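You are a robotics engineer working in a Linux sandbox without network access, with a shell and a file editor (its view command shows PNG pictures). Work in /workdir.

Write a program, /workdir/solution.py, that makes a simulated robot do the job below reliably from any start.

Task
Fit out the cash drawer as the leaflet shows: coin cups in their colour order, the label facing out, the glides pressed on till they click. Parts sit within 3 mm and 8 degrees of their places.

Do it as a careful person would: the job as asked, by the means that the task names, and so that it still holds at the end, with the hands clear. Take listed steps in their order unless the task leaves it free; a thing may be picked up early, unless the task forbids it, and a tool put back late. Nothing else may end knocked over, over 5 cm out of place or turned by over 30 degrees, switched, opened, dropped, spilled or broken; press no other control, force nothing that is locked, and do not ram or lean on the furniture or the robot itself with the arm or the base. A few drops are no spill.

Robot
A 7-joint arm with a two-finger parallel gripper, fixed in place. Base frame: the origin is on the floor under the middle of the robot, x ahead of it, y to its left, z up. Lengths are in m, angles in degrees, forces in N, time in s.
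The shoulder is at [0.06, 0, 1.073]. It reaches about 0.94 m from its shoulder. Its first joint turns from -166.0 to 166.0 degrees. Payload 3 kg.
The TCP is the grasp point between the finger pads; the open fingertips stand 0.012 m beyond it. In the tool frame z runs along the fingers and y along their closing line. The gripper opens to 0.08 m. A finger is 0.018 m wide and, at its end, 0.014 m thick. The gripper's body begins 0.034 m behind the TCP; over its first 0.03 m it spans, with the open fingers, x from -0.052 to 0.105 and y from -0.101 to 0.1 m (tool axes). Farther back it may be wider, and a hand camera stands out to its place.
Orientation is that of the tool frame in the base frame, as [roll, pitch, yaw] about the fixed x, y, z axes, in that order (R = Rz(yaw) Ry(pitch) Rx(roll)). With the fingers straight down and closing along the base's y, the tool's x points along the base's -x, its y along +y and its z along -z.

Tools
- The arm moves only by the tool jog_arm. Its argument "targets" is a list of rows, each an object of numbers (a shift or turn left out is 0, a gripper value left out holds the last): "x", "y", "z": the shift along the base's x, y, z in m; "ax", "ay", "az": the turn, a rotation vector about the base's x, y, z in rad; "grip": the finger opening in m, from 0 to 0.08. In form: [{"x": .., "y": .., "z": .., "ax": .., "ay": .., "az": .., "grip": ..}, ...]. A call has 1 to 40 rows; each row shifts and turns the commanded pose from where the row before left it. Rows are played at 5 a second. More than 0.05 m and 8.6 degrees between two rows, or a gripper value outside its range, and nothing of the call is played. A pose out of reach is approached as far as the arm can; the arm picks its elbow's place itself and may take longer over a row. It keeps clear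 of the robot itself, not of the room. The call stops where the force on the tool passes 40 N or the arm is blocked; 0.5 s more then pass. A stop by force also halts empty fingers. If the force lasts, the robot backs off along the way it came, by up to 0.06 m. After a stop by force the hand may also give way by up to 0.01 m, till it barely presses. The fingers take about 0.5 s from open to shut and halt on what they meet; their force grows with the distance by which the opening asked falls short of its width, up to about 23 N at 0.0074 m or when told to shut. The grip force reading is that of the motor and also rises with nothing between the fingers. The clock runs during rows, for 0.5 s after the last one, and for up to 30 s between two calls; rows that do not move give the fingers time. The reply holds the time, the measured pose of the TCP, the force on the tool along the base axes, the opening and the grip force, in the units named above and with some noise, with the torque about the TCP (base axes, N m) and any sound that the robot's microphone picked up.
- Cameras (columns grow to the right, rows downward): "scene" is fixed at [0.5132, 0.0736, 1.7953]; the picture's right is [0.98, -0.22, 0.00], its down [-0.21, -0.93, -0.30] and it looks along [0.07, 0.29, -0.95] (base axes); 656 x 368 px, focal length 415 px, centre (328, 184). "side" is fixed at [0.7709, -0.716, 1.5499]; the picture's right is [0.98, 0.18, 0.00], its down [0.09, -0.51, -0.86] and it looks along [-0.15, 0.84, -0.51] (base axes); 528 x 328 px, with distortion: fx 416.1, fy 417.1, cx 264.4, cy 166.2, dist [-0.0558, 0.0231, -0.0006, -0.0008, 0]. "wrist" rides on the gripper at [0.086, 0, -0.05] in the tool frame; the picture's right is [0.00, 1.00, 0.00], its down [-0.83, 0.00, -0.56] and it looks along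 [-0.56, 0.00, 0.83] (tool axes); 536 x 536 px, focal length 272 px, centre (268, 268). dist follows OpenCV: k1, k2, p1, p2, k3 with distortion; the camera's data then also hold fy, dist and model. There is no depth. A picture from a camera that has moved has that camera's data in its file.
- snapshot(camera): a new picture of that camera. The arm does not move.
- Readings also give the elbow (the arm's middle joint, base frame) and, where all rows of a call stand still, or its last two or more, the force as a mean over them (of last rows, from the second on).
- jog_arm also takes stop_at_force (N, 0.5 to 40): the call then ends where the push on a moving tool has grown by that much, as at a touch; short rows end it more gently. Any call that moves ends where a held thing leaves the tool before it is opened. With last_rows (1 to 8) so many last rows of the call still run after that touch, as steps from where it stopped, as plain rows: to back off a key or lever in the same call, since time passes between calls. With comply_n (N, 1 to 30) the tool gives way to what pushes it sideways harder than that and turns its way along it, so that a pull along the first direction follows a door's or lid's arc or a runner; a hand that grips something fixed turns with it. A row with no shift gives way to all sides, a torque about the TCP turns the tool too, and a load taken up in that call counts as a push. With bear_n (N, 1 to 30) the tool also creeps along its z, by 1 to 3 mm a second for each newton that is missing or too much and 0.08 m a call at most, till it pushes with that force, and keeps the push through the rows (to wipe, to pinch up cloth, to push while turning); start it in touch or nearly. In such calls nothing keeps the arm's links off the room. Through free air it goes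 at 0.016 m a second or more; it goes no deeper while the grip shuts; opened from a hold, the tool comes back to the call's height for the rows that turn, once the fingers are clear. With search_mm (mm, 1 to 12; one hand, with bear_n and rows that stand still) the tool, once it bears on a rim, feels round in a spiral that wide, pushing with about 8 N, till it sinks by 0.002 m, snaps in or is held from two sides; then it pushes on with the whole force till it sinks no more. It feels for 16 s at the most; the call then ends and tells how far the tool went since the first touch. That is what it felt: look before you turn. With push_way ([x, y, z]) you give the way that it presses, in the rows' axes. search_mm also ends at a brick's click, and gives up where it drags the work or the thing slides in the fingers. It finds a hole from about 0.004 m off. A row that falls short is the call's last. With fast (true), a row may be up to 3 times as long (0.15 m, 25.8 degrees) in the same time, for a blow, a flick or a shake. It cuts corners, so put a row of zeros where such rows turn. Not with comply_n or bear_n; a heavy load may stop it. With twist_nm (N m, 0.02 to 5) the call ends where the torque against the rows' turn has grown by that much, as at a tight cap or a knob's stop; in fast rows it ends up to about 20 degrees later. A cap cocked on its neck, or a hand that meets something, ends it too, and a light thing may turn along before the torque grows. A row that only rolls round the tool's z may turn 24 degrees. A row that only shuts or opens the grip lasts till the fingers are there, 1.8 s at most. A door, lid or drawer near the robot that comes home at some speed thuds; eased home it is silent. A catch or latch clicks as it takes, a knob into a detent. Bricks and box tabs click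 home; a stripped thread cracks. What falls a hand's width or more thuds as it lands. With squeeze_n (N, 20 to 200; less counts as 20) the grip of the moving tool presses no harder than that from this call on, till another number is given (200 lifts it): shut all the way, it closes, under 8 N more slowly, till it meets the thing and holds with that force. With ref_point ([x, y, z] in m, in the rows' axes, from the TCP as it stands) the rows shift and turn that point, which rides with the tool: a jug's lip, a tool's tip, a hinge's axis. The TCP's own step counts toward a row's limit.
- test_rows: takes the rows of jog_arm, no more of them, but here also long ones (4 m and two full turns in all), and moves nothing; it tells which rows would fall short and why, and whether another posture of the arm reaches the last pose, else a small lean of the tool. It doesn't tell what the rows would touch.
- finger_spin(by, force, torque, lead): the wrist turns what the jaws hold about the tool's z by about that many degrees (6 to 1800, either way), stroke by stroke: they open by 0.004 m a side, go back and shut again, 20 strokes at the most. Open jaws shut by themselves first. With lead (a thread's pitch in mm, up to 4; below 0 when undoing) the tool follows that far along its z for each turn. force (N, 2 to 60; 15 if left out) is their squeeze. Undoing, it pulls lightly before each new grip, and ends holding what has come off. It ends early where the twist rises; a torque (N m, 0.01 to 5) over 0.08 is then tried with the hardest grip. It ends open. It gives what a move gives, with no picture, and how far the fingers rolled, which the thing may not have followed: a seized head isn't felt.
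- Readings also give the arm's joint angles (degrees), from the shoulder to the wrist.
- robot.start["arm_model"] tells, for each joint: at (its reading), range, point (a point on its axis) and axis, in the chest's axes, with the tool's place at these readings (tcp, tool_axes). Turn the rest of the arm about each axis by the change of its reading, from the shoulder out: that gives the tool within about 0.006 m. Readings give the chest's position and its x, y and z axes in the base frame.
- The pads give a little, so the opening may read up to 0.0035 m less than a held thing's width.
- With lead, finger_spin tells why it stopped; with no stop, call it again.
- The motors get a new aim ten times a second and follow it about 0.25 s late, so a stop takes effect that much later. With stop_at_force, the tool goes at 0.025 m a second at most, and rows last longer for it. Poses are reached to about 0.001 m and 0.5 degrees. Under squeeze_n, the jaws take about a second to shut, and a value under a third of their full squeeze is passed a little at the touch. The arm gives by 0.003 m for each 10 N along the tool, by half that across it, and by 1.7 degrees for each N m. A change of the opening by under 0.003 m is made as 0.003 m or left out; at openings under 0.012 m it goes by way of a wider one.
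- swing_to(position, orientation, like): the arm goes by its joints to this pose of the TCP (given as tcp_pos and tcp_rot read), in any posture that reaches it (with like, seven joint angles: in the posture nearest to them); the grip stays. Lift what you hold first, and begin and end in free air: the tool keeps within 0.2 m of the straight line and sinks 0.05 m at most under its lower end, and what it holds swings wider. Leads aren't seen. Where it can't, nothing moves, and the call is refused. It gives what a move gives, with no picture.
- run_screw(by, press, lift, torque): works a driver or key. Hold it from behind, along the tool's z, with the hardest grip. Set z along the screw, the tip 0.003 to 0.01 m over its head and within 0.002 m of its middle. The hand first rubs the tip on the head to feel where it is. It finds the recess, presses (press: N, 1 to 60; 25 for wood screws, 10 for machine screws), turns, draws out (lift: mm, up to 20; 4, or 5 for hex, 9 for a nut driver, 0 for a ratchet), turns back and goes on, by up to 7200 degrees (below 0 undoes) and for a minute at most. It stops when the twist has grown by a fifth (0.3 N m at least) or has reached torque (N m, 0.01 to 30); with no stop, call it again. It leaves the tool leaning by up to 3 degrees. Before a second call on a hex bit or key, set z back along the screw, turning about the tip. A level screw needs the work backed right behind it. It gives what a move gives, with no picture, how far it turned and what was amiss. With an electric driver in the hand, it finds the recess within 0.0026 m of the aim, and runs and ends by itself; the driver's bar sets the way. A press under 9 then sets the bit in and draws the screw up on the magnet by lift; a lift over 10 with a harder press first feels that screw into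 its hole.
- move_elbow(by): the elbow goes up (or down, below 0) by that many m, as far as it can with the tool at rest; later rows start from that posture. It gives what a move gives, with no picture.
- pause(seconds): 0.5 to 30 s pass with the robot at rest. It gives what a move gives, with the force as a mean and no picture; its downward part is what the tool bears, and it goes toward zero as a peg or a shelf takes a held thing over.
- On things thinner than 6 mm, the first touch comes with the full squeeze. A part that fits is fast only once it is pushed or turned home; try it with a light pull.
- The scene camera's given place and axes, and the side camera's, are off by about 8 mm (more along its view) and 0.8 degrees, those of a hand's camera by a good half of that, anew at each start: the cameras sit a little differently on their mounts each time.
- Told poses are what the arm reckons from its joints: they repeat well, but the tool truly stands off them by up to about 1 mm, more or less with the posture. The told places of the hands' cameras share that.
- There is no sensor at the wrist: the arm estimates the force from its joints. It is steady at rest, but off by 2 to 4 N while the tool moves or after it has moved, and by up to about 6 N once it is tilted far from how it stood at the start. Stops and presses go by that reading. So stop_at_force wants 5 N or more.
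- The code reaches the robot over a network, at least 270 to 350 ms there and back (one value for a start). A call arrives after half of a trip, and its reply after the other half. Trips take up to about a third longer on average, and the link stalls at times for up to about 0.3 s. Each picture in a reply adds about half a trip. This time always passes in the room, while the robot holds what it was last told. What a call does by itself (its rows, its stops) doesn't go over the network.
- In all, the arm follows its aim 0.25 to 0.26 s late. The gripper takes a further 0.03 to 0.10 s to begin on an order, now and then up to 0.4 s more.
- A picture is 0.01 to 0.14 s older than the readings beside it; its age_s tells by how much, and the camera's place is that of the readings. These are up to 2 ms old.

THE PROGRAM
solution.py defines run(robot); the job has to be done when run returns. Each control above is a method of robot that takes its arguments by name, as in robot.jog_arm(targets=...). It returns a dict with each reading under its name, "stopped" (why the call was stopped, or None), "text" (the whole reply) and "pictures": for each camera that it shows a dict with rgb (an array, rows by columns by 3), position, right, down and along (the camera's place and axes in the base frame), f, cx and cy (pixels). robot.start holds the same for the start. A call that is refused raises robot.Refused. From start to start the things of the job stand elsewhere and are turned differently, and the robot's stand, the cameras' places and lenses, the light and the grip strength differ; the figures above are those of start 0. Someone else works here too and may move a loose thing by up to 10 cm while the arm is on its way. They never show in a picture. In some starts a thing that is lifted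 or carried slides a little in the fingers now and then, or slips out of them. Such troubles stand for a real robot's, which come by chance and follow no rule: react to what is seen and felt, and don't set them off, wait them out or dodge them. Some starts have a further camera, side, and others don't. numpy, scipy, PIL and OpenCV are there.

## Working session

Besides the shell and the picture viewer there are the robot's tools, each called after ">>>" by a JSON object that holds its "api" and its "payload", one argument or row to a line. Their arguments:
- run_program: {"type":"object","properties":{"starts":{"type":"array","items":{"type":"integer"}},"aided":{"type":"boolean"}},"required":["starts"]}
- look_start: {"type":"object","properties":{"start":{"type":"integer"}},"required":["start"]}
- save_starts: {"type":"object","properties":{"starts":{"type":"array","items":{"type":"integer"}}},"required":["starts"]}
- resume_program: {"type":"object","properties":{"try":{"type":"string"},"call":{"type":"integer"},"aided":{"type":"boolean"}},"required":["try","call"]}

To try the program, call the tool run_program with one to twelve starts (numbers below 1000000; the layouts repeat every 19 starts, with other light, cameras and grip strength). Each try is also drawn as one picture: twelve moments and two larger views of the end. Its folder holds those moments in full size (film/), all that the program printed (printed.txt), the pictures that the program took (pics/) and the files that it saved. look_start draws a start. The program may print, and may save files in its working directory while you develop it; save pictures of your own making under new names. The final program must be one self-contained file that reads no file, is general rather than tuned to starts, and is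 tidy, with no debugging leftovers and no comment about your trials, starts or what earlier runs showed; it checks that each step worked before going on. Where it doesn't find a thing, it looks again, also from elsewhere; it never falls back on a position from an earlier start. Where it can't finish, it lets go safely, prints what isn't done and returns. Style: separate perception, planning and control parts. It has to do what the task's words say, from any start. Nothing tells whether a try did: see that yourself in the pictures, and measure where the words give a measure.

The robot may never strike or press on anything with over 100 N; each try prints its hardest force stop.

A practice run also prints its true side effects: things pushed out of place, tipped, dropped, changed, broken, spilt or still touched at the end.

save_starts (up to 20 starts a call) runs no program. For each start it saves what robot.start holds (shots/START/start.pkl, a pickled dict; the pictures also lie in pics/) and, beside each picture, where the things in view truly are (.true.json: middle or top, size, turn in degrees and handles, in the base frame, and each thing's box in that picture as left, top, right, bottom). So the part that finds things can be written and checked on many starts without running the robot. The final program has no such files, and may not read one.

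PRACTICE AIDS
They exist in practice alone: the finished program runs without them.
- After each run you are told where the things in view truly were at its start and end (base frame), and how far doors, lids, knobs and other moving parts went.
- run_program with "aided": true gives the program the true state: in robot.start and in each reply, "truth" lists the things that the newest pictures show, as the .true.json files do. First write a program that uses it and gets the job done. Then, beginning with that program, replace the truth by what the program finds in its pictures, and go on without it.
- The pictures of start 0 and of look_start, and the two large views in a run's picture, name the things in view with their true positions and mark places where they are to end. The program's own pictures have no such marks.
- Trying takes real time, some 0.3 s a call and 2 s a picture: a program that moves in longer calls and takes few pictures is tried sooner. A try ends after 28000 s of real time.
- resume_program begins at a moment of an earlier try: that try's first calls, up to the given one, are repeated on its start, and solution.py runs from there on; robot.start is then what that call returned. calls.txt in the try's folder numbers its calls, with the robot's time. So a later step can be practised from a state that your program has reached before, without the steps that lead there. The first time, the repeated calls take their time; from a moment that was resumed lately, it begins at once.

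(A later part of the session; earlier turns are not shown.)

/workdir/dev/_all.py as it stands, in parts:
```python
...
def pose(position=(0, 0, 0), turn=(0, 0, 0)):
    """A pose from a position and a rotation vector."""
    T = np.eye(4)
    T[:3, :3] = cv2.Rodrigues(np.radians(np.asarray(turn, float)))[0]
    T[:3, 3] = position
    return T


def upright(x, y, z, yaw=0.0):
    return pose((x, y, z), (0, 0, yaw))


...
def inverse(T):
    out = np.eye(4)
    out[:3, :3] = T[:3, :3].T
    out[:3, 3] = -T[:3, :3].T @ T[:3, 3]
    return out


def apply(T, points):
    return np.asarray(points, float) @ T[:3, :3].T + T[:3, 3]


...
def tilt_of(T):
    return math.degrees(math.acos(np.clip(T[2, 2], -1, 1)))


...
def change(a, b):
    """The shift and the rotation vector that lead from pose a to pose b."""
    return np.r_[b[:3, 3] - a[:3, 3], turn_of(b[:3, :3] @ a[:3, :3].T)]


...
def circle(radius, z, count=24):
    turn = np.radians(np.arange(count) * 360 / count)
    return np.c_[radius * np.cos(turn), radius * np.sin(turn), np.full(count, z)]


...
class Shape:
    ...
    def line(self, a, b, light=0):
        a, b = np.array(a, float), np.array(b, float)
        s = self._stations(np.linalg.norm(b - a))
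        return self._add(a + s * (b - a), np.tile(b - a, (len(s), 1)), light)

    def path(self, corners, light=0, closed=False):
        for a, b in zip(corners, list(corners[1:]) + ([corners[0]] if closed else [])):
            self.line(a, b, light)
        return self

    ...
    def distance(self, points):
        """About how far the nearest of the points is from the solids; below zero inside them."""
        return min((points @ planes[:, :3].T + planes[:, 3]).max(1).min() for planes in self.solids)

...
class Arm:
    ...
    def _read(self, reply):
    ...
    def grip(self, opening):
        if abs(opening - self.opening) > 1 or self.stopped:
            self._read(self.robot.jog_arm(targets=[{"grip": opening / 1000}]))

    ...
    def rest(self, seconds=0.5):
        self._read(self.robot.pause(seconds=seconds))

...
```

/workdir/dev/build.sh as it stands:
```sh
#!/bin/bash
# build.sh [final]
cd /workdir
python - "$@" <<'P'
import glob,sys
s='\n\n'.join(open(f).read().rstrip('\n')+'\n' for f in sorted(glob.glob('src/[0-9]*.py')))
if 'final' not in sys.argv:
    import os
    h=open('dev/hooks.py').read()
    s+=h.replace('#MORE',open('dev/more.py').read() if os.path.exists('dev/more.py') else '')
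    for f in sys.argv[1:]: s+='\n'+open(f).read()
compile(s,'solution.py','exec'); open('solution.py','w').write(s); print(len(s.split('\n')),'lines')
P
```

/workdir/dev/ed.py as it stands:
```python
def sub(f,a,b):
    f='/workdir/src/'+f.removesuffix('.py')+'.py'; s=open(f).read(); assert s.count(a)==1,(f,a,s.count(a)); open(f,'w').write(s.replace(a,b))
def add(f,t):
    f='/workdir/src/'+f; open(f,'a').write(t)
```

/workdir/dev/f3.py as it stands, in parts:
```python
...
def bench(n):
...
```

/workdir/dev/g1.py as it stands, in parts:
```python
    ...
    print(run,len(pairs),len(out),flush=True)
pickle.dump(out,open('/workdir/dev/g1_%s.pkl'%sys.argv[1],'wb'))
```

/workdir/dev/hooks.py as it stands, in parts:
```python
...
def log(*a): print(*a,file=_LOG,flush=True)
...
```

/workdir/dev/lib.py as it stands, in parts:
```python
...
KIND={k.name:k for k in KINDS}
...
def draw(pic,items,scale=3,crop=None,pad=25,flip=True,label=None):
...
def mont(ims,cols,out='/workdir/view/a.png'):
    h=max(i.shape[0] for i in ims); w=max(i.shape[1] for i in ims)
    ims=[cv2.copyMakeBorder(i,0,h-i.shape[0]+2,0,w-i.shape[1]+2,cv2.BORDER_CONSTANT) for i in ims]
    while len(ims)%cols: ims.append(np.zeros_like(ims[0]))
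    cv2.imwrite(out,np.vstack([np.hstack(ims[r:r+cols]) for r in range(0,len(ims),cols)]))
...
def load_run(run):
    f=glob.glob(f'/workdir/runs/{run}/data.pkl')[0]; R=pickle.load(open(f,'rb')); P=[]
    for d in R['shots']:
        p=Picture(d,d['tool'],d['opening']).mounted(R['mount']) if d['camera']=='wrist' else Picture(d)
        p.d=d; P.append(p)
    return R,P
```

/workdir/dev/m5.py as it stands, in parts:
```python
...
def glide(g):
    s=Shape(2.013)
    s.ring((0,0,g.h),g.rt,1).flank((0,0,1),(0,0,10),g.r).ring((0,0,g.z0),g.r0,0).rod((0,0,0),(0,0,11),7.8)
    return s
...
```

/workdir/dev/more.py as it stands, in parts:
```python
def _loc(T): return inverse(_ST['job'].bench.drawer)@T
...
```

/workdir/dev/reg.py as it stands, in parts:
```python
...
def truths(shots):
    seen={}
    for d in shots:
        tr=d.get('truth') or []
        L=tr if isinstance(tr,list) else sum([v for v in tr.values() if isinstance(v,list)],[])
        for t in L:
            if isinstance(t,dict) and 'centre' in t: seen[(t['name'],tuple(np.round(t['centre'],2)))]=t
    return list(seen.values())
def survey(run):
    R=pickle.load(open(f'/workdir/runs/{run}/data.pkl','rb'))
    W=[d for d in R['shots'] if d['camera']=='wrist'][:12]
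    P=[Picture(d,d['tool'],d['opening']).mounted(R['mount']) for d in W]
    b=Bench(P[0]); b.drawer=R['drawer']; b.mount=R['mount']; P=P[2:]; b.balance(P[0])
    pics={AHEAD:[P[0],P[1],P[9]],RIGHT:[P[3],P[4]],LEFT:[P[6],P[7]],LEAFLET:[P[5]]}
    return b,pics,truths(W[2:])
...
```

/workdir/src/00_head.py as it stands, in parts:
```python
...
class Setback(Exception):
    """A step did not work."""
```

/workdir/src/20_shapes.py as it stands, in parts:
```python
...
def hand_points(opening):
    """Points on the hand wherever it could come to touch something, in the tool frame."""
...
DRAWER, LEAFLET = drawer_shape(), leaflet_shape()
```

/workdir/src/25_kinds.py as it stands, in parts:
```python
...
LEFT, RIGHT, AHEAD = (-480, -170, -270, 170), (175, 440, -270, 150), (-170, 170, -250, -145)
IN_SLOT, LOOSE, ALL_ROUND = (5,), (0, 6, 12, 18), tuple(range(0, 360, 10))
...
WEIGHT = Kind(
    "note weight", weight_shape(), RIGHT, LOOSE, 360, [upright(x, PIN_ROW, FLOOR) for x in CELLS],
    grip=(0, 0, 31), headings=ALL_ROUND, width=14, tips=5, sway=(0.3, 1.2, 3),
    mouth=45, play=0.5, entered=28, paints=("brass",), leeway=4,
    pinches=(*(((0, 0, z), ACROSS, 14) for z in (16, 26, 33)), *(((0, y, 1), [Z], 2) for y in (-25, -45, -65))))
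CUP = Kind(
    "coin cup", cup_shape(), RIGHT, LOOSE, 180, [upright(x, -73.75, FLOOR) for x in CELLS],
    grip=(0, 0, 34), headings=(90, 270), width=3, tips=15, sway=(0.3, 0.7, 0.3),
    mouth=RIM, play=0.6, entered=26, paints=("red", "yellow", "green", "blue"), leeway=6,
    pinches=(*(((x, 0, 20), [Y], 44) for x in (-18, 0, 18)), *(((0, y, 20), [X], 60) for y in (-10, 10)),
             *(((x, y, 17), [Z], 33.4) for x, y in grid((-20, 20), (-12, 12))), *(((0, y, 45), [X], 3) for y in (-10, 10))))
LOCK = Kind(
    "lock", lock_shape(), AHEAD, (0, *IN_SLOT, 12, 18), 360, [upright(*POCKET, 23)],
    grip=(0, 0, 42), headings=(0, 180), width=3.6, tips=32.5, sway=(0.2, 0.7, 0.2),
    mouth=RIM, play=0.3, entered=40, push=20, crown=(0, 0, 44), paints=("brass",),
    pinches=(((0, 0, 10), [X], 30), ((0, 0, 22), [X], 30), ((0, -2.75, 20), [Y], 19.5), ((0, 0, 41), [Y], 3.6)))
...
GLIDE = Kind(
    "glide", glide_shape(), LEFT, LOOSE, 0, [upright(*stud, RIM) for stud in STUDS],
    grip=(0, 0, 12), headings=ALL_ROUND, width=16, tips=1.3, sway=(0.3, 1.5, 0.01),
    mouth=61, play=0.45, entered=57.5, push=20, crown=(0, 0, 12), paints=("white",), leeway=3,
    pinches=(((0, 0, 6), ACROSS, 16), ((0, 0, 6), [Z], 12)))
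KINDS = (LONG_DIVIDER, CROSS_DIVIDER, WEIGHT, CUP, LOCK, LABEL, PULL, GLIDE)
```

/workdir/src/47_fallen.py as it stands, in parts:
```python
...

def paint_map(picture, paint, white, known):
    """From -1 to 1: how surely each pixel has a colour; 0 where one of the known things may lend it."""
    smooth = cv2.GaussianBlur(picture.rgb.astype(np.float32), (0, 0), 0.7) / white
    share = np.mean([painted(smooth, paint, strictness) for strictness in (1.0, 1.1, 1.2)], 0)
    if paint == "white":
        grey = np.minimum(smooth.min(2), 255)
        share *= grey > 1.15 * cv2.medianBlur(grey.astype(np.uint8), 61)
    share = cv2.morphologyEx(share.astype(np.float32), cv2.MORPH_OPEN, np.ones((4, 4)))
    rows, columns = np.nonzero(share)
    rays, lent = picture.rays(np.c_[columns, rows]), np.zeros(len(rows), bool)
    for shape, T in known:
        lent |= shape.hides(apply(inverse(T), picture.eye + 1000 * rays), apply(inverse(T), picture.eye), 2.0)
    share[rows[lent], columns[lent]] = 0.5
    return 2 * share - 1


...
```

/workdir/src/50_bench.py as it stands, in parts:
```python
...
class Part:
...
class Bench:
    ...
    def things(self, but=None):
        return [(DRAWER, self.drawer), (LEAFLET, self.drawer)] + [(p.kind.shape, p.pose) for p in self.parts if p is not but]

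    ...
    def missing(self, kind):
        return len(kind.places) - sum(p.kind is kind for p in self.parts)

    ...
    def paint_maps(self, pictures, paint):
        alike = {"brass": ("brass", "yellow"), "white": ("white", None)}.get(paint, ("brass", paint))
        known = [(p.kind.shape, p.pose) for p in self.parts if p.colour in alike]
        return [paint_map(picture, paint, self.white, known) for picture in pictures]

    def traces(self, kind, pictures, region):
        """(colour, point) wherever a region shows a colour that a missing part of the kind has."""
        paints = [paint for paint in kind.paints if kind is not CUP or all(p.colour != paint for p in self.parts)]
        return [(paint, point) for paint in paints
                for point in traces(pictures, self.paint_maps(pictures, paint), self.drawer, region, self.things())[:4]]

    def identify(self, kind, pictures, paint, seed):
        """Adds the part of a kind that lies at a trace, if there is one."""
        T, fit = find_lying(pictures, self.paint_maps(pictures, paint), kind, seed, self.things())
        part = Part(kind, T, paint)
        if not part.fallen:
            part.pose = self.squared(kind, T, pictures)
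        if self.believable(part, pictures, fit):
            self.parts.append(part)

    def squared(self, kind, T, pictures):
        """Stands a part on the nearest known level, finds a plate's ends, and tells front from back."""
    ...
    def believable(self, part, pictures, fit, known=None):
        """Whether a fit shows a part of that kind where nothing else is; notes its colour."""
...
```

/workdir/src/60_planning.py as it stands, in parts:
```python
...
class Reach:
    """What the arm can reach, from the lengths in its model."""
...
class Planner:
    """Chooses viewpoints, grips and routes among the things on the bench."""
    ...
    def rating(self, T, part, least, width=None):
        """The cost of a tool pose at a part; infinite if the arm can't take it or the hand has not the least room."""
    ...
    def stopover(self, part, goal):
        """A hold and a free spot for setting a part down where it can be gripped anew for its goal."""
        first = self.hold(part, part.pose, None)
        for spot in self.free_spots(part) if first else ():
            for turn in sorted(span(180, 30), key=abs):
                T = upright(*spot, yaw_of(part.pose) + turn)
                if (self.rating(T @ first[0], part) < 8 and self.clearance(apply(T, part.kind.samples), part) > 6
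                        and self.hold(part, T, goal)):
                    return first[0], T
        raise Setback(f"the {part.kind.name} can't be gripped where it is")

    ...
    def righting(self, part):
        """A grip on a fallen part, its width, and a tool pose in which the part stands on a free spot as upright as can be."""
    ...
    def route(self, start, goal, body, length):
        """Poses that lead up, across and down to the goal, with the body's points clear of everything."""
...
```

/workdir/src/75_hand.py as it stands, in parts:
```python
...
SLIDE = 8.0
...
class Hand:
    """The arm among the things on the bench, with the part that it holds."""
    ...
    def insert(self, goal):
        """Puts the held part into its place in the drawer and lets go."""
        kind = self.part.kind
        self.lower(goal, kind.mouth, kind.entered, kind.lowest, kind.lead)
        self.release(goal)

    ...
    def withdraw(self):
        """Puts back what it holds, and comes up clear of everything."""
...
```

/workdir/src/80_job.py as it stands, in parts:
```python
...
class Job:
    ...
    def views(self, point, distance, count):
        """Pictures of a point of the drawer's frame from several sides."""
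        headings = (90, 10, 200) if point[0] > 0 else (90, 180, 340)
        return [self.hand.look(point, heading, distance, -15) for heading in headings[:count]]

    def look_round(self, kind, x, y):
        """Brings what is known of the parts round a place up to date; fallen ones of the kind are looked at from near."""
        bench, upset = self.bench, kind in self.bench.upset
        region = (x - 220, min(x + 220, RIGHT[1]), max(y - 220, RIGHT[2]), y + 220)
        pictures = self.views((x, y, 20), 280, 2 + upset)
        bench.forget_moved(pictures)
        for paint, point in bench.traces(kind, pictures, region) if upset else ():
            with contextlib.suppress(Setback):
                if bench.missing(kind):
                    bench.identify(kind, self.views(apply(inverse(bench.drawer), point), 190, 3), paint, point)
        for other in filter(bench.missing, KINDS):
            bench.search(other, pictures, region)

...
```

```bash
cd /workdir && cat src/10_geometry.py src/20_shapes.py
```

```text
# ----------------------------------------------------------------------------
# Geometry helpers.  Lengths are in mm, angles in degrees, poses are 4x4.
# ----------------------------------------------------------------------------

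X, Y, Z = np.eye(3)


def pose(position=(0, 0, 0), turn=(0, 0, 0)):
    """A pose from a position and a rotation vector."""
    T = np.eye(4)
    T[:3, :3] = cv2.Rodrigues(np.radians(np.asarray(turn, float)))[0]
    T[:3, 3] = position
    return T


def upright(x, y, z, yaw=0.0):
    return pose((x, y, z), (0, 0, yaw))


def offset(six):
    return pose(six[:3], six[3:6])


def inverse(T):
    out = np.eye(4)
    out[:3, :3] = T[:3, :3].T
    out[:3, 3] = -T[:3, :3].T @ T[:3, 3]
    return out


def apply(T, points):
    return np.asarray(points, float) @ T[:3, :3].T + T[:3, 3]


def turn_of(R):
    """The rotation vector of a rotation matrix or pose."""
    return Rotation.from_matrix(R[:3, :3]).as_rotvec(degrees=True)


def yaw_of(T):
    return math.degrees(math.atan2(T[1, 0], T[0, 0]))


def tilt_of(T):
    return math.degrees(math.acos(np.clip(T[2, 2], -1, 1)))


def about(pivot, six):
    """A shift and a turn about the pivot."""
    return pose(pivot) @ offset(six) @ pose(-np.asarray(pivot, float))


def levelled(T, pivot=(0, 0, 0)):
    """The upright pose with the same yaw that has the pivot at the same place."""
    return upright(*apply(T, pivot), yaw_of(T)) @ pose(-np.asarray(pivot, float))


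def change(a, b):
    """The shift and the rotation vector that lead from pose a to pose b."""
    return np.r_[b[:3, 3] - a[:3, 3], turn_of(b[:3, :3] @ a[:3, :3].T)]


def steps(a, b, length, angle=7.0):
    """Poses on the straight way from a to b, no more than that length and angle apart."""
    way = change(a, b)
    count = max(1, math.ceil(max(np.linalg.norm(way[:3]) / length, np.linalg.norm(way[3:]) / angle)))
    return [moved(a, way * (i + 1) / count) for i in range(count)]


def moved(T, six):
    """The pose shifted and turned about its own origin, along the base's axes."""
    out = offset(six) @ T
    out[:3, 3] = T[:3, 3] + six[:3]
    return out


def wrap(angle, period=360.0):
    return (angle + period / 2) % period - period / 2


def unit(v):
    v = np.asarray(v, float)
    return v / np.maximum(np.linalg.norm(v, axis=-1, keepdims=True), 1e-12)


def shifted(T, by):
    out = T.copy()
    out[:3, 3] += by
    return out


def grid(*axes):
    """All combinations of the values on the axes, one a row."""
    return np.stack(np.meshgrid(*axes, indexing="ij"), -1).reshape(-1, len(axes)).astype(float)


def span(half, step):
    n = int(round(half / step))
    return np.arange(-n, n + 1) * step


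def circle(radius, z, count=24):
    turn = np.radians(np.arange(count) * 360 / count)
    return np.c_[radius * np.cos(turn), radius * np.sin(turn), np.full(count, z)]


def rounded(half_x, half_y, radius, z):
    """The corners of a level rectangle with round corners, anticlockwise."""
    arcs = apply(upright(0, 0, 0, 11.25), circle(radius / math.cos(math.radians(11.25)), z, 16))
    return arcs + np.sign(arcs) * (half_x - radius, half_y - radius, 0)


class Shape:
    """A rigid thing as a camera sees it: edges, round flanks, and solids that hide them.

    An edge's light is 1 where its left side is the brighter one, -1 where its right side is,
    and 0 where either may be.
    """

    def __init__(self, spacing=2.0):
        self.spacing = spacing
        self.points = np.zeros((0, 3))
        self.tangents = np.zeros((0, 3))
        self.lights = np.zeros(0)
        self.flanks = []
        self.bodies = []
        self.solids = []
        self.corners = []
        self.margin = 0.7

    def _add(self, points, tangents, light):
        self.lights = np.r_[self.lights, np.full(len(points), light)]
        self.points = np.vstack([self.points, points])
        self.tangents = np.vstack([self.tangents, unit(tangents)])
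        return self

    def _stations(self, length):
        n = max(2, int(length / self.spacing))
        return (np.arange(n)[:, None] + 0.5) / n

    def line(self, a, b, light=0):
        a, b = np.array(a, float), np.array(b, float)
        s = self._stations(np.linalg.norm(b - a))
        return self._add(a + s * (b - a), np.tile(b - a, (len(s), 1)), light)

    def path(self, corners, light=0, closed=False):
        for a, b in zip(corners, list(corners[1:]) + ([corners[0]] if closed else [])):
            self.line(a, b, light)
        return self

    def ring(self, centre, radius, light=0, axes=(X, Y), arc=(0, 360)):
        n = max(int(abs(arc[1] - arc[0]) / 24), int(np.radians(abs(arc[1] - arc[0])) * radius / self.spacing))
        a = np.radians(arc[0] + (arc[1] - arc[0]) * (np.arange(n)[:, None] + 0.5) / n)
        return self._add(centre + radius * (np.cos(a) * axes[0] + np.sin(a) * axes[1]),
                         np.cos(a) * axes[1] - np.sin(a) * axes[0], light)

    def flank(self, a, b, radius, light=0, radius_b=None):
        """The two outlines of a cylinder or cone from a to b; light is 1 if it is brighter than the ground."""
        self.flanks.append((np.array(a, float), np.array(b, float), radius, radius_b or radius, light))
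        return self

    def hull(self, corners):
        self.solids.append(np.unique(ConvexHull(corners).equations.round(6), axis=0))
        self.corners.append(np.asarray(corners, float))
        return self

    def body(self, corners, light=0):
        """A convex solid that shows by its silhouette; light is 1 if it is brighter than the ground."""
        self.bodies.append((np.asarray(corners, float), light))
        return self.hull(corners)

    def block(self, low, high):
        return self.hull(grid(*zip(low, high)))

    def rod(self, a, b, radius):
        a, b = np.array(a, float), np.array(b, float)
        side = np.linalg.svd((b - a)[None])[2][1:]
        rim = circle(radius, 0, 12)[:, :2] @ side
        return self.hull(np.vstack([a + rim, b + rim]))

    def box(self, low, high):
        """A solid block with all its edges."""
        corners = grid(*zip(low, high))
        for i, j in itertools.combinations(range(8), 2):
            if np.count_nonzero(corners[i] != corners[j]) == 1:
                self.line(corners[i], corners[j])
        return self.block(low, high)

    def hides(self, points, eye, margin=-0.3):
        """Which points have one of the solids, grown by margin, between them and the eye."""
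        hidden = np.zeros(len(points), bool)
        for planes in self.solids:
            at_point = points @ planes[:, :3].T + planes[:, 3] - margin
            at_eye = planes[:, :3] @ eye + planes[:, 3] - margin
            cross = at_point / np.where(at_point == at_eye, 1e-9, at_point - at_eye)
            enter = np.where(at_point > 0, np.where(at_eye > 0, 2, cross), 0).max(1)
            leave = np.where((at_point <= 0) & (at_eye > 0), cross, 1).min(1)
            hidden |= enter < leave
        return hidden

    def distance(self, points):
        """About how far the nearest of the points is from the solids; below zero inside them."""
        return min((points @ planes[:, :3].T + planes[:, 3]).max(1).min() for planes in self.solids)

    def outline(self, eye):
        """Points, tangents and lights of all that shows from the eye."""
        points, tangents, lights = [self.points], [self.tangents], [self.lights]
        for a, b, ra, rb, light in self.flanks:
            axis = unit(b - a)
            across = (eye - a) - axis * ((eye - a) @ axis)
            cos = max(ra, rb) / max(np.linalg.norm(across), 1e-6)
            s = self._stations(np.linalg.norm(b - a))
            for side in (-1, 1) if cos < 0.8 else ():
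                out = cos * unit(across) + side * math.sqrt(1 - cos ** 2) * np.cross(axis, unit(across))
                start, run = a + ra * out, b - a + (rb - ra) * out
                points.append(start + s * run)
                tangents.append(np.tile(unit(run), (len(s), 1)))
                lights.append(np.full(len(s), side * light))
        for corners, light in self.bodies:
            ahead = unit(corners.mean(0) - eye)
            right = np.linalg.svd(ahead[None])[2][1]
            local = (corners - eye) @ np.c_[right, np.cross(right, ahead), ahead]
            rim = corners[cv2.convexHull((local[:, :2] / local[:, 2:]).astype(np.float32), returnPoints=False)[:, 0]]
            runs = np.roll(rim, -1, 0) - rim
            ends = np.cumsum(np.linalg.norm(runs, axis=1))
            s = self._stations(ends[-1])[:, 0] * ends[-1]
            side = np.searchsorted(ends, s)
            points.append(rim[side] + runs[side] - (ends[side] - s)[:, None] * unit(runs[side]))
            tangents.append(unit(runs[side]))
            lights.append(np.full(len(s), light))
        points, tangents, lights = np.vstack(points), np.vstack(tangents), np.concatenate(lights)
        shown = ~self.hides(points, eye)
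        return points[shown], tangents[shown], lights[shown]
# ----------------------------------------------------------------------------
# The shapes of the things
#
# The drawer's frame lies on the table under the middle of its tray: x to the right, y to the
# rear.  A part's frame lies at the middle of its foot and has the drawer's axes once it is fitted.
# ----------------------------------------------------------------------------

RIM, FLOOR, FRONT = 53.0, 6.0, -121.85
CELLS = (-108.0, -36.0, 36.0, 108.0)
CROSS_GUIDES, LONG_GUIDE, PIN_ROW = (-72.0, 0.0, 72.0), -46.75, 84.0
POCKET, HOLDER, SOCKETS = (89.95, -110.8), (-91.9, -123.6), (0.0, -128.2)
STUDS = [(x, y) for y in (80.1, -76.8) for x in (-155.1, 155.1)]


def drawer_shape():
    shape = Shape(2.5)
    x, y, (px, py), hx = 143.35, 99.77, POCKET, HOLDER[0]
    shape.line((-148, FRONT, RIM), (px - 9, FRONT, RIM), 1).line((px + 9, FRONT, RIM), (148, FRONT, RIM), 1)
    shape.line((-140, -y, RIM), (140, -y, RIM), -1).line((-140, y, RIM), (140, y, RIM), 1)
    shape.line((-140, 102.95, RIM), (140, 102.95, RIM), -1).line((-140, FRONT, 3.3), (140, FRONT, 3.3), 1)
    shape.path([(px + a, py + b, RIM) for a, b in
                ((-6.6, -7.4), (-15.4, -7.4), (-15.4, 7.4), (15.4, 7.4), (15.4, -7.4), (6.6, -7.4))], 1)
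    shape.block((-152, FRONT, 0), (152, -y, RIM)).block((-146, y, 0), (146, 103, RIM))
    for side in (-1, 1):
        shape.line((side * 164, -97, 52.85), (side * 164, 98, 52.85), side)
        shape.line((side * x, -97, RIM), (side * x, 97, RIM), -side)
        shape.line((side * 152.1, -120, RIM), (side * 152.1, -102, RIM), side)
        shape.line((px + side * 6.6, FRONT, 37), (px + side * 6.6, FRONT, 52))
        shape.block((side * x, -y, 0), (side * 164, 103, 52.85))
        socket = np.array([side * 32, SOCKETS[1], 0])
        shape.ring(socket + 37.15 * Z, 3.2, -1).flank(socket + 16 * Z, socket + 33 * Z, 6.7)
        shape.rod(socket + 14 * Z, socket + 36.5 * Z, 6.6)
        shape.line((hx + side * 28.2, -128.4, 17), (hx + side * 28.2, -128.4, 42))
        shape.line((hx + side * 22.75, -128.4, 20), (hx + side * 22.75, -128.4, 40))
        shape.block((hx + side * 22.75, -128.4, 15.4), (hx + side * 28.2, FRONT, 41))
        for wall in (-1, 1):
            shape.line((side * 138, LONG_GUIDE + wall * 1.3, 10), (side * 138, LONG_GUIDE + wall * 1.3, 42), wall * side)
            for guide in CROSS_GUIDES:
                shape.line((guide + wall * 1.3, side * 95, 10), (guide + wall * 1.3, side * 95, 42), -wall * side)
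    for cell in CELLS:
        shape.flank((cell, PIN_ROW, 14), (cell, PIN_ROW, 40), 2.95)
    for stud in STUDS:
        shape.flank((*stud, 54), (*stud, 59), 2.4).rod((*stud, RIM), (*stud, 61), 2.3)
    return shape


def leaflet_shape():
    """The room that the leaflet and its stand take up behind the drawer."""
    return Shape().hull([(x, y, z) for x in (-225, 225) for y, z in ((128, 0), (132, 40), (277, 322), (330, 0))])


def divider_shape(half, slots=()):
    shape = Shape(2.0)
    cuts = [-half] + [slot + side * 3.8 for slot in slots for side in (-1, 1)] + [half]
    for a, b in zip(cuts[::2], cuts[1::2]):
        shape.line((a + 1, -1, 44), (b - 1, -1, 44), 1).line((a + 1, 1, 44), (b - 1, 1, 44), -1)
    for x, y in grid((-half, half), (-1, 1)):
        shape.line((x, y, 20), (x, y, 43))
    return shape.block((-half, -1, 0), (half, 1, 44))


def plate_ends(length, height):
    """The two ends of a plate's bright top edge."""
    shape = Shape(0.25)
    for side in (-1, 1):
        shape.line((side * length / 2, -0.6, height), (side * length / 2, 0.6, height), side)
    return shape


def plate_corners(length, height):
    """The four corners of a plate that is seen edge-on."""
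    shape = Shape(0.25)
    for x, z in grid((-length / 2, length / 2), (0, height)):
        shape.line((x, -0.6, z), (x, 0.6, z))
    return shape.block((-length / 2, -1, 0), (length / 2, 1, height))


def weight_shape():
    shape = Shape(2.0)
    shape.ring(36.8 * Z, 3.25, -1).body(np.vstack([circle(7, 2), circle(7, 36.1), circle(6.2, 36.9)]))
    shape.ring(2 * Z, 11.1, -1, arc=(0, 180)).line((-8, -76.1, 2), (8, -76.1, 2), -1)
    shape.line((14.5, -64, 2), (11.1, 0, 2), -1).line((-11.1, 0, 2), (-14.5, -64, 2), -1)
    tongue = np.vstack([circle(11.1, 0), [(-14.5, -68, 0), (-9, -76.1, 0), (9, -76.1, 0), (14.5, -68, 0)]])
    return shape.hull(np.vstack([tongue, tongue + 2 * Z]))


def cup_shape():
    shape = Shape(2.5)
    shape.body(np.vstack([rounded(28.3, 20.3, 5.3, 0.2), rounded(30, 22, 7, 2.8), rounded(30, 22, 7, 33.4)]))
    shape.path(rounded(28.27, 20.23, 5.5, 33.65), -1, closed=True)
    return shape.body(grid((-1.4, 1.4), (-19, 19), (33, 45.7)))


def barrel_shape():
    """The lock's barrel, with the lock's body as a bare solid."""
    barrel = np.vstack([circle(5.9, 0), circle(5.9, 4.6), circle(5, 5.5)])
    return Shape(1.5).block((-15, -7, 0), (15, 7, 30)).body(apply(pose((0, -7, 18.45), (90, 0, 0)), barrel))


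def lock_shape():
    shape = barrel_shape().path([(-15, -7, 30), (15, -7, 30), (15, 7, 30), (-15, 7, 30)], closed=True)
    for x, y in grid((-15, 15), (-7, 7)):
        shape.line((x, y, 12), (x, y, 29))
    return shape.box((-7.8, -1.8, 30), (7.8, 1.8, 44))


def label_shape():
    shape = Shape(1.5)
    shape.line((-24, -1, 38), (24, -1, 38), 1).line((-24, 1, 38), (24, 1, 38), -1)
    for x, y in grid((-25, 25), (-1, 1)):
        shape.line((x, y, 12), (x, y, 37))
    return shape.block((-25, -1, 0), (25, 1, 38))


def pull_shape():
    """The pull's frame lies midway between the tips of its pins."""
    shape = Shape(1.5)
    for x in (-32, 32):
        shape.ring((x, 0, 29.25), 3.95).flank((x, 0, 21), (x, 0, 27.5), 5.4).rod((x, 0, 20), (x, 0, 28.5), 5.3)
        shape.flank((x, 0, 12), (x, 0, 19), 2.95).rod((x, 0, 0), (x, 0, 20), 2.9)
        shape.flank((x, -7, 24.25), (x, -19, 24.25), 3.9).rod((x, 0, 24.25), (x, -24, 24.25), 3.8)
    return shape.flank((-24, -26.1, 24.25), (24, -26.1, 24.25), 3.9).rod((-30, -26.1, 24.25), (30, -26.1, 24.25), 3.8)


def glide_shape():
    return Shape(1.5).ring(12 * Z, 6.85).body(np.vstack([circle(8, 0), circle(8, 10.7), circle(6.85, 12)]))


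FINGERTIP = 12.0


def finger_shape(opening):
    """The two fingers, in the tool frame."""
    shape, gap = Shape(), opening / 2
    shape.margin = 0.0
    for side in (-1, 1):
        shape.block((-10, side * (gap - 0.3), -10), (10, side * (gap + 14.5), 12))
        shape.hull(np.vstack([grid((-10.5, 10.5), side * (gap + np.array([5, 15.5])), [-6]),
                              grid((-12, 12), side * (gap + np.array([13, 27])), [-24]),
                              grid((-12, 12), side * (gap + np.array([13, 29])), [-40])]))
    return shape


def opening_for(width):
    return min(80.0, max(width + 10, 15))


@functools.cache
def hand_points(opening):
    """Points on the hand wherever it could come to touch something, in the tool frame."""
    def skin(low, high, step=6.0):
        points = grid(*(np.linspace(a, b, max(2, math.ceil(abs(b - a) / step) + 1)) for a, b in zip(low, high)))
        return points[((points == low) | (points == high)).any(1)]

    gap = opening / 2
    fingers = np.vstack([skin((-9, gap, -6), (9, gap + 14, 12), 3)]
                        + [skin((-11, gap + out - 8, z), (11, gap + out, z - 0.1))
                           for out, z in ((17, -11), (20.5, -16), (24, -21), (27, -26))])
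    return np.vstack([fingers, fingers * (1, -1, 1), skin((-23, -101, -40), (23, 101, -34)),
                      skin((68, -17, -85), (105, 17, -44)), skin((-52, -60, -85), (-30, 60, -42), 8),
                      skin((-45, -104, -150), (35, 104, -60), 25), skin((-55, -55, -300), (55, 55, -150), 40)])


DRAWER, LEAFLET = drawer_shape(), leaflet_shape()
```

```bash
cd /workdir && cat > /tmp/e3.py <<'E'
import sys; sys.path.insert(0,'/workdir/dev')
from ed import *
sub('60_planning',"self.rating(T @ first[0], part) < 8","self.rating(T @ first[0], part, 0.5) < 8")
E
python /tmp/e3.py
cat > dev/q8.py <<'E'
from reg import *
import time
def tr_of(part,L):
    c=part.kind.corners; mid=apply(part.pose,(c.min(0)+c.max(0))/2)
    M=[t for t in L if part.kind.name.split()[-1] in t['name']]
    if not M: return ''
    t=min(M,key=lambda t:np.linalg.norm(1000*np.array(t['centre'])-mid))
    return f"err {np.linalg.norm(mid-1000*np.array(t['centre'])):.1f} truetilt {t['tilt']} {t['name'][:8]}"
if __name__=='__main__':
  for run in sys.argv[1:]:
    b,pics,L=survey(run); R,P=load_run(run); P=P[-6:]; L=truths(R['shots'][-6:])
    d=[d for d in R['shots'] if d.get('parts')][0]
    b.parts=[Part(KIND[n],T) for n,T,f in d['parts'] if 'div' in n or n in('pull','label')]
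    D=inverse(b.drawer); b.upset=set(KINDS)
    print(run,[(t['name'][:10],apply(D,1000*np.array(t['centre'])).round().astype(int).tolist(),round(t['tilt'])) for t in L if any(w in t['name'] for w in('weight','cup','glide','lock'))])
    for (x,y),pp in zip(((300,-60),(0,40),(-325,-50)),(P[:2],P[2:4],P[4:])):
        region=(x - 220, min(x + 220, RIGHT[1]), max(y - 220, RIGHT[2]), y + 220)
        for k in (CUP,WEIGHT,LOCK,GLIDE):
            t0=time.time(); T=b.traces(k,pp,region); t1=time.time()
            for paint,pt in T:
                if not b.missing(k): break
                n=len(b.parts); t2=time.time(); b.identify(k,pp,paint,pt)
                q=b.parts[-1]
                print('  ',k.name,paint,apply(D,pt).round(),f'{t1-t0:.1f}s {time.time()-t2:.1f}s',f'-> tilt {tilt_of(q.pose):.0f} {tr_of(q,L)}' if len(b.parts)>n else 'no',flush=True)
    pl=Planner(Reach(R['start']),b)
    b.spots=[T[:3,3]+13*Z*('div' in n) for n,T,f in d['parts'] if n in('note weight','coin cup','glide')]
    for p in b.parts[6:]:
        s=''; t0=time.time()
        if p.fallen:
            try:
                g,w,T=pl.righting(p); s=f'w {w} pick {180-tilt_of(p.pose@g):.0f} place {180-tilt_of(T):.0f} left {tilt_of(T@inverse(g)):.0f} at {apply(D,T[:3,3]).round()} {time.time()-t0:.1f}s'
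            except Setback as e: s=f'NO {time.time()-t0:.1f}s'
        print('  R',p.kind.name,p.colour,apply(D@p.pose,p.kind.middle).round(),round(tilt_of(p.pose)),s,flush=True)
    mont([draw(p,[(q.kind.shape,q.pose) for q in b.parts[6:]],1.2,crop=(0,110,536,536)) for p in P[::2]],3,f'/workdir/view/{run}.png')
E
cd dev && (timeout 560 python q8.py 020_start1 > /tmp/a1.txt 2>&1 & timeout 560 python q8.py 020_start2 > /tmp/a2.txt 2>&1; wait); cat /tmp/a1.txt /tmp/a2.txt
```

```text
020_start1 [('yellow coi', [242, -46, 36], 0), ('note weigh', [-26, 30, 18], 97), ('red coin c', [98, 44, 30], 0), ('note weigh', [302, -29, 25], 93), ('green coin', [307, 242, 24], 0), ('note weigh', [337, -35, 31], 0), ('blue coin ', [174, -140, 32], 13), ('note weigh', [338, 52, 31], 0), ('drawer loc', [-430, -128, 16], 90), ('drawer gli', [-365, -227, 9], 86)]
   coin cup red [96. 25. 34.] 1.6s 5.5s -> tilt 0 err 1.7 truetilt 0 red coin
   coin cup red [90. 68. 23.] 1.6s 4.3s no
   coin cup red [123.  14.  65.] 1.6s 5.9s -> tilt 121 err 33.9 truetilt 0 red coin
   coin cup red [109.  52.  58.] 1.6s 4.6s no
   coin cup yellow [229. -26.  19.] 1.6s 6.5s -> tilt 0 err 1.4 truetilt 0 yellow c
   coin cup yellow [245. -44.  59.] 1.6s 5.9s no
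   coin cup yellow [246. -64.  19.] 1.6s 5.3s no
   coin cup yellow [323. -53.  25.] 1.6s 6.6s no
   coin cup green [288. 154.  67.] 1.6s 5.7s -> tilt 35 err 81.5 truetilt 0 green co
   note weight brass [322. -54.  23.] 0.1s 7.5s -> tilt 53 err 7.4 truetilt 93 note wei
   note weight brass [304.  53.  29.] 0.1s 8.1s -> tilt 0 err 1.1 truetilt 0 note wei
   note weight brass [301. -39.  56.] 0.1s 8.2s -> tilt 0 err 1.0 truetilt 0 note wei
   note weight brass [203. -35.  35.] 0.1s 7.0s no
   lock brass [203. -35.  35.] 0.7s 7.9s no
   glide white [ 150. -107.   63.] 0.4s 2.0s no
   glide white [198. 129.  62.] 0.4s 1.2s no
   glide white [ 113. -111.   58.] 0.4s 1.0s no
   glide white [166.  -1.  64.] 0.4s 2.0s no
   note weight brass [-57.  27.  16.] 0.1s 7.9s -> tilt 89 err 2.6 truetilt 97 note wei
   lock brass [201. -41.  18.] 0.2s 8.0s no
   glide white [-59. 135.  66.] 0.6s 1.6s no
   glide white [-147.   59.   62.] 0.6s 1.5s no
   glide white [-192.  135.   64.] 0.6s 2.0s no
   glide white [ 92. 135.  64.] 0.6s 1.8s no
   lock brass [-422. -115.   16.] 0.8s 8.6s no
   glide white [-211.  129.   63.] 0.2s 1.3s no
   glide white [-365. -225.   18.] 0.2s 1.5s -> tilt 78 err 2.5 truetilt 86 drawer g
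   glide white [-159. -110.   51.] 0.2s 1.3s no
   glide white [-449. -137.   13.] 0.2s 1.5s no
  R coin cup red [97. 45. 23.] 0 
  R coin cup red [111.  25.  54.] 121 w 44 pick 48 place 40 left 33 at [-234. -192.   60.] 0.6s
  R coin cup yellow [241. -46.  29.] 0 
  R coin cup green [290. 175.  67.] 35 NO 0.1s
  R note weight brass [318. -56.  18.] 53 w 14 pick 8 place 40 left 8 at [-250. -193.   59.] 0.8s
  R note weight brass [305.  53.  31.] 0 
  R note weight brass [304. -35.  31.] 0 
  R note weight brass [-59.  28.  15.] 89 w 14 pick 8 place 48 left 33 at [-247. -191.   58.] 0.8s
  R glide white [-366. -228.    7.] 78 w 16 pick 32 place 28 left 18 at [-369. -123.   33.] 0.4s
020_start2 [('yellow coi', [276, -9, 36], 0), ('note weigh', [-88, 53, 46], 33), ('red coin c', [95, 47, 30], 0), ('note weigh', [336, -99, 31], 0), ('green coin', [230, 70, 36], 0), ('note weigh', [348, -91, 25], 102), ('blue coin ', [262, -82, 38], 3), ('note weigh', [334, 56, 31], 0), ('drawer loc', [-409, -79, 13], 64), ('drawer gli', [-243, 271, 10], 120)]
   coin cup red [96. 31. 25.] 1.6s 5.4s -> tilt 0 err 1.5 truetilt 0 red coin
   coin cup red [115.  14.  62.] 1.6s 5.6s -> tilt 120 err 37.2 truetilt 0 red coin
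   coin cup red [89. 55. 53.] 1.6s 4.2s no
   coin cup red [86. 60.  7.] 1.6s 4.0s no
   coin cup yellow [258. -10.  28.] 1.6s 6.5s -> tilt 0 err 1.2 truetilt 0 yellow c
   coin cup yellow [291.  18.  17.] 1.6s 4.8s no
   coin cup yellow [287.  -5.  61.] 1.6s 5.7s no
   coin cup yellow [373. -76.  34.] 1.6s 6.3s no
   coin cup green [216.  66.  22.] 1.6s 6.2s -> tilt 0 err 1.0 truetilt 0 green co
   note weight brass [351.  80.  40.] 0.1s 8.0s -> tilt 0 err 0.9 truetilt 0 note wei
   note weight brass [ 363. -119.   25.] 0.1s 8.5s -> tilt 0 err 0.7 truetilt 0 note wei
   note weight brass [377. -74.  28.] 0.1s 8.1s no
   lock brass [377. -74.  28.] 0.1s 8.4s -> tilt 28 err 784.3 truetilt 64 drawer l
   glide white [ 154. -105.   64.] 0.7s 2.0s no
   glide white [ 116. -111.   59.] 0.7s 1.4s no
   glide white [207. 123.  62.] 0.7s 1.8s no
   glide white [165. -62.  64.] 0.7s 2.1s no
   note weight brass [-83.  29.  19.] 0.2s 9.7s -> tilt 33 err 1.5 truetilt 33 note wei
   glide white [-45. 135.  65.] 1.6s 2.2s no
   glide white [-145.   59.   63.] 1.6s 2.3s no
   glide white [  67. -106.   62.] 1.6s 1.5s no
   glide white [  9. 133.  63.] 1.6s 1.6s no
   note weight brass [-409.  -76.   15.] 0.1s 8.9s no
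   glide white [-276.  146.   16.] 0.4s 1.9s -> tilt 169 err 125.4 truetilt 120 drawer g
   glide white [-159. -108.   54.] 0.4s 2.1s no
   glide white [-398.  -81.   25.] 0.4s 2.2s -> tilt 118 err 385.8 truetilt 120 drawer g
   glide white [-206.  133.   64.] 0.4s 1.4s -> tilt 98 err 160.0 truetilt 120 drawer g
  R coin cup red [94. 48. 23.] 0 
  R coin cup red [109.  27.  57.] 120 NO 0.0s
  R coin cup yellow [276.  -8.  29.] 0 
  R coin cup green [229.  71.  29.] 0 
  R note weight brass [354.  82.  31.] 0 
  R note weight brass [ 362. -119.   31.] 0 
  R lock brass [375. -74.  25.] 28 w 30 pick 0 place 28 left 10 at [ 300. -211.   37.] 0.2s
  R note weight brass [-78.  29.  28.] 33 w 14 pick 0 place 32 left 1 at [ 234. -163.   28.] 1.7s
  R glide white [-275.  150.    8.] 169 w 16 pick 24 place 28 left 138 at [-388.  -57.   33.] 0.2s
  R glide white [-400.  -81.   25.] 118 w 16 pick 8 place 48 left 62 at [-379.  -89.   33.] 0.1s
  R glide white [-206.  128.   72.] 98 w 12 pick 40 place 48 left 89 at [-388.  -57.   33.] 0.2s
```

```bash
cd /workdir && cat > /tmp/e4.py <<'E'
import sys; sys.path.insert(0,'/workdir/dev')
from ed import *
sub('47_fallen','''def paint_map(picture, paint, white, known):''','''def backdrop(grey):
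    """The picture without the bright spots that are no longer than a glide."""
    ends = (22.5 + circle(22, 0)[:, :2]).astype(int)
    lines = [cv2.line(np.zeros((45, 45), np.uint8), a, b, 1) for a, b in zip(ends, ends[12:])]
    return np.max([cv2.morphologyEx(grey, cv2.MORPH_OPEN, line) for line in lines], 0)


def paint_map(picture, paint, white, known):''')
sub('47_fallen','''        grey = np.minimum(smooth.min(2), 255)
        share *= grey > 1.15 * cv2.medianBlur(grey.astype(np.uint8), 61)
''','''        share *= smooth.min(2) > 1.1 * backdrop(smooth.min(2))
''')
sub('50_bench','''        known = [(p.kind.shape, p.pose) for p in self.parts if p.colour in alike]
''','''        known = [(LEAFLET, self.drawer)] + [(p.kind.shape, p.pose) for p in self.parts if p.colour in alike]
''')
sub('50_bench','''        """Adds the part of a kind that lies at a trace, if there is one."""''','''        """Adds the part of a kind that lies at a trace; tells whether there is one."""''')
sub('50_bench','''        if self.believable(part, pictures, fit):
            self.parts.append(part)

    def squared''','''        if self.rests(part) and self.believable(part, pictures, fit):
            self.parts.append(part)
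        return part in self.parts

    def rests(self, part):
        """Whether a part has something under it."""
        points = apply(part.pose, part.kind.samples)
        return points[:, 2].min() < self.drawer[2, 3] + max(LOOSE) + 4 or any(
            shape.distance(apply(inverse(T), points - 2 * Z)) < 2 for shape, T in self.things() if shape is not LEAFLET)

    def squared''')
sub('80_job','''                if bench.missing(kind):
                    bench.identify(kind, self.views(apply(inverse(bench.drawer), point), 190, 3), paint, point)
''','''                if not bench.missing(kind) or bench.identify(kind, self.views(apply(inverse(bench.drawer), point), 190, 3), paint, point):
                    break
''')
E
python /tmp/e4.py
cat > dev/q9.py <<'E'
from reg import *
for run in sys.argv[1:]:
    b,pics,L=survey(run); R,P=load_run(run); P=P[-6:]+pics[LEFT]; L=truths(R['shots'][-6:])
    d=[d for d in R['shots'] if d.get('parts')][0]
    b.parts=[Part(KIND[n],T) for n,T,f in d['parts'] if 'div' in n or n in('pull','label')]
    D=inverse(b.drawer); b.upset=set(KINDS); ims=[]
    print(run,[(apply(D,1000*np.array(t['centre'])).round().astype(int).tolist(),round(t['tilt'])) for t in L if 'glide' in t['name']])
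    for (x,y),pp in zip(((300,-60),(0,40),(-325,-50),(-325,-50)),(P[:2],P[2:4],P[4:6],P[6:])):
        region=(x - 220, min(x + 220, RIGHT[1]), max(y - 220, RIGHT[2]), y + 220)
        print('  ',[apply(D,pt).round().astype(int).tolist() for _,pt in b.traces(GLIDE,pp,region)])
        m=b.paint_maps(pp,'white')[0]; im=pp[0].rgb[...,::-1].copy(); im[m>0]=(0,0,255); ims.append(cv2.resize(im[::-1,::-1],None,fx=.7,fy=.7))
    mont(ims,4,f'/workdir/view/{run}.png')
E
cd dev; python q9.py 020_start1 020_start2 020_start3
```

```text
020_start1 [([-365, -227, 9], 86)]
   [[162, -92, 62]]
   [[49, -69, 20], [-151, 85, 60]]
   [[-365, -225, 18], [-449, -137, 13]]
   [[-257, 81, 24], [-249, -191, 28], [-368, -46, 28], [-366, -119, 30]]
020_start2 [([-243, 271, 10], 120)]
   [[162, -91, 62]]
   [[51, -58, 20], [-146, -85, 59], [-152, 85, 60]]
   [[-276, 146, 16], [-398, -81, 24], [-516, 63, 10]]
   [[-273, 66, 27], [-365, 75, 28], [-383, -53, 30], [-374, -92, 32]]
020_start3 [([-251, 324, 8], 86)]
   []
   [[-47, -82, 23], [-151, 85, 61], [105, 84, 45]]
   [[-289, 89, 27], [-451, -81, 17], [-499, -168, 11]]
   [[-269, 72, 24], [-365, 15, 30], [-377, -105, 33], [-372, -153, 32]]
```

View /workdir/view/020_start2.png

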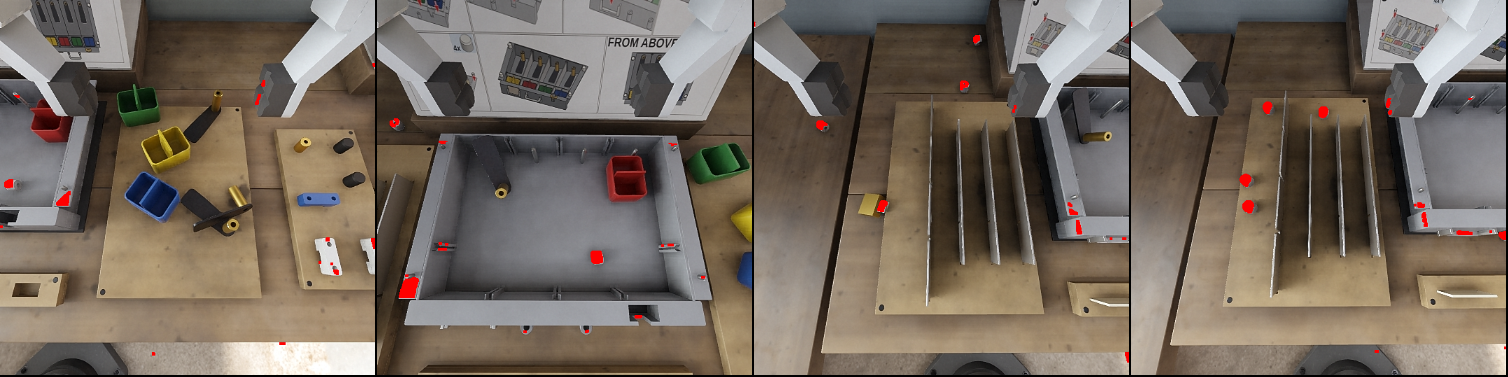

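```bash
cd /workdir && cat > dev/x_inject.py <<'E'
_DROP={'on':False}; _KINDS=(WEIGHT,CUP,LOCK,GLIDE); _SHARE=1.0
_travel0=Hand.travel
def _travel(s,goal):
    if _DROP['on'] and s.part:
        _DROP['on']=False; rng=_DROP['rng']; arm=s.arm
        body=np.vstack([hand_points(round(arm.opening)),apply(s.held,s.part.kind.corners)+SLIDE*Z])
        P=s.planner.route(arm.tool,goal,body,20)[:38]
        n=min(len(P),int(rng.integers(1,7)) if rng.random()<.65 else int(rng.integers(1,len(P)+1)))
        at=arm.tool; rows=[]
        for T in P[:n+2]:
            way,at=change(at,T),T; rows.append(dict(zip(("x","y","z","ax","ay","az"),map(float,np.r_[way[:3]/1000,np.radians(way[3:])]))))
        rows[n-1]['grip']=min(80,s.width+8)/1000
        arm._read(arm.robot.jog_arm(targets=rows)); arm.rest(); arm.grip(0)
        log('  DROPPED',s.part.kind.name,_loc(P[n-1])[:3,3].round(),'row',n,'of',len(P))
        raise Setback('injected')
    return _travel0(s,goal)
Hand.travel=_travel
_fit0=Job.fit
def _fit(s,kind,place,colour):
    _DROP.setdefault('rng',np.random.default_rng(int(abs(s.bench.drawer[0,3])*100)))
    _DROP['on']=on=kind in _KINDS and _DROP['rng'].random()<_SHARE; n=_ST['robot'].n
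    try:
        _fit0(s,kind,place,colour); log('RESULT ok',kind.name,on,_ST['robot'].n-n)
    except Setback as e:
        log('RESULT LOST',kind.name,on,e,_ST['robot'].n-n); print('LOST',kind.name,e); s.hand.withdraw()
        if s.bench.missing(kind): s.bench.parts.append(Part(kind,s.bench.drawer@upright(0,0,-500),colour,fitted=True))
Job.fit=_fit
E
dev/build.sh dev/x_inject.py; cat dev/sm.py
```

```text
2002 lines
import sys,re,glob
# sm.py runprefix : one line per anomaly
for d in sorted(glob.glob('/workdir/runs/'+sys.argv[1]+'*'),key=lambda s:int(s.split('start')[-1])):
    L=open(d+'/log.txt').read().split('\n'); name=d.split('/')[-1]; out=[]; kind=''; blocked=0; call=''; pr=[]; t=0
    for l in L:
        m=re.match(r'\[(\d+)\]',l)
        if m: call=m.group(1)
        m=re.search(r' t=([\d.]+)',l)
        if m: t=float(m.group(1))
        if 'TAKEN' in l: kind=l.split('TAKEN ')[1].split(' [')[0].replace(' None',''); blocked=0; c0=call
        if l.startswith('[') and "'stop_at_force': 8" in l and 'force on the tool' in l: blocked+=1
        if 'search_mm' in l: out.append(f'{call}:feel {kind}')
        if 'INSERTED' in l and blocked>(1 if 'label' not in l else 0): out.append(f'{call}:{kind} {blocked} touches')
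        if 'SETBACK in' in l and not re.search('in (fetch|set_down) ',l) or 'in fetch' in l and 'gripped' in l: out.append(f'{call}:'+l.split('SETBACK in ')[1])
        if 'left the tool' in l: out.append(f'{call}:SLIP {kind} '+l.split('F [')[0].split('  ')[-1])
        if 'passed its limit' in l or 'blocked' in l: out.append(f'{call}:HARD '+l.split('|')[-1][:70])
        if 'SECURE' in l and 'False' in l: out.append(f'{call}:'+l.strip()[:70])
        if 'SET DOWN' in l: out.append(f'{call}:stopover')
        if 'in_hand' in l:
            v=[float(x) for x in re.search(r'in_hand \[(.*?)\]',l).group(1).split()]
            if abs(v[2])>1.6: out.append(f'{call}:slide {kind} {v[2]} '+l.split(']',2)[-1][-42:])
        if 'PRESSED' in l:
            v=[float(x) for x in l[l.index('[')+1:-1].split()]; pr.append(v[0])
            if v[1]>2.5 or '.5 [' in l: out.append(f'{call}:'+l.strip())
        if 'heard' in l and 'snap' not in l: out.append(f'{call}:'+l[l.index('heard'):][:30])
        if 'SURVEY' in l and not l.endswith('19'): out.append(l.strip())
        if 'Traceback' in l: out.append('CRASH')
    snaps=sum('heard: snap' in l for l in L)
    print(name,f'calls {call} t {t:.0f} snaps {snaps} presses {len(pr)} [{min(pr or [0])},{max(pr or [0])}]',open(d+'/printed.txt').read().strip()[-160:].replace('\n',' '))
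    for o in out: print('     ',o)
```

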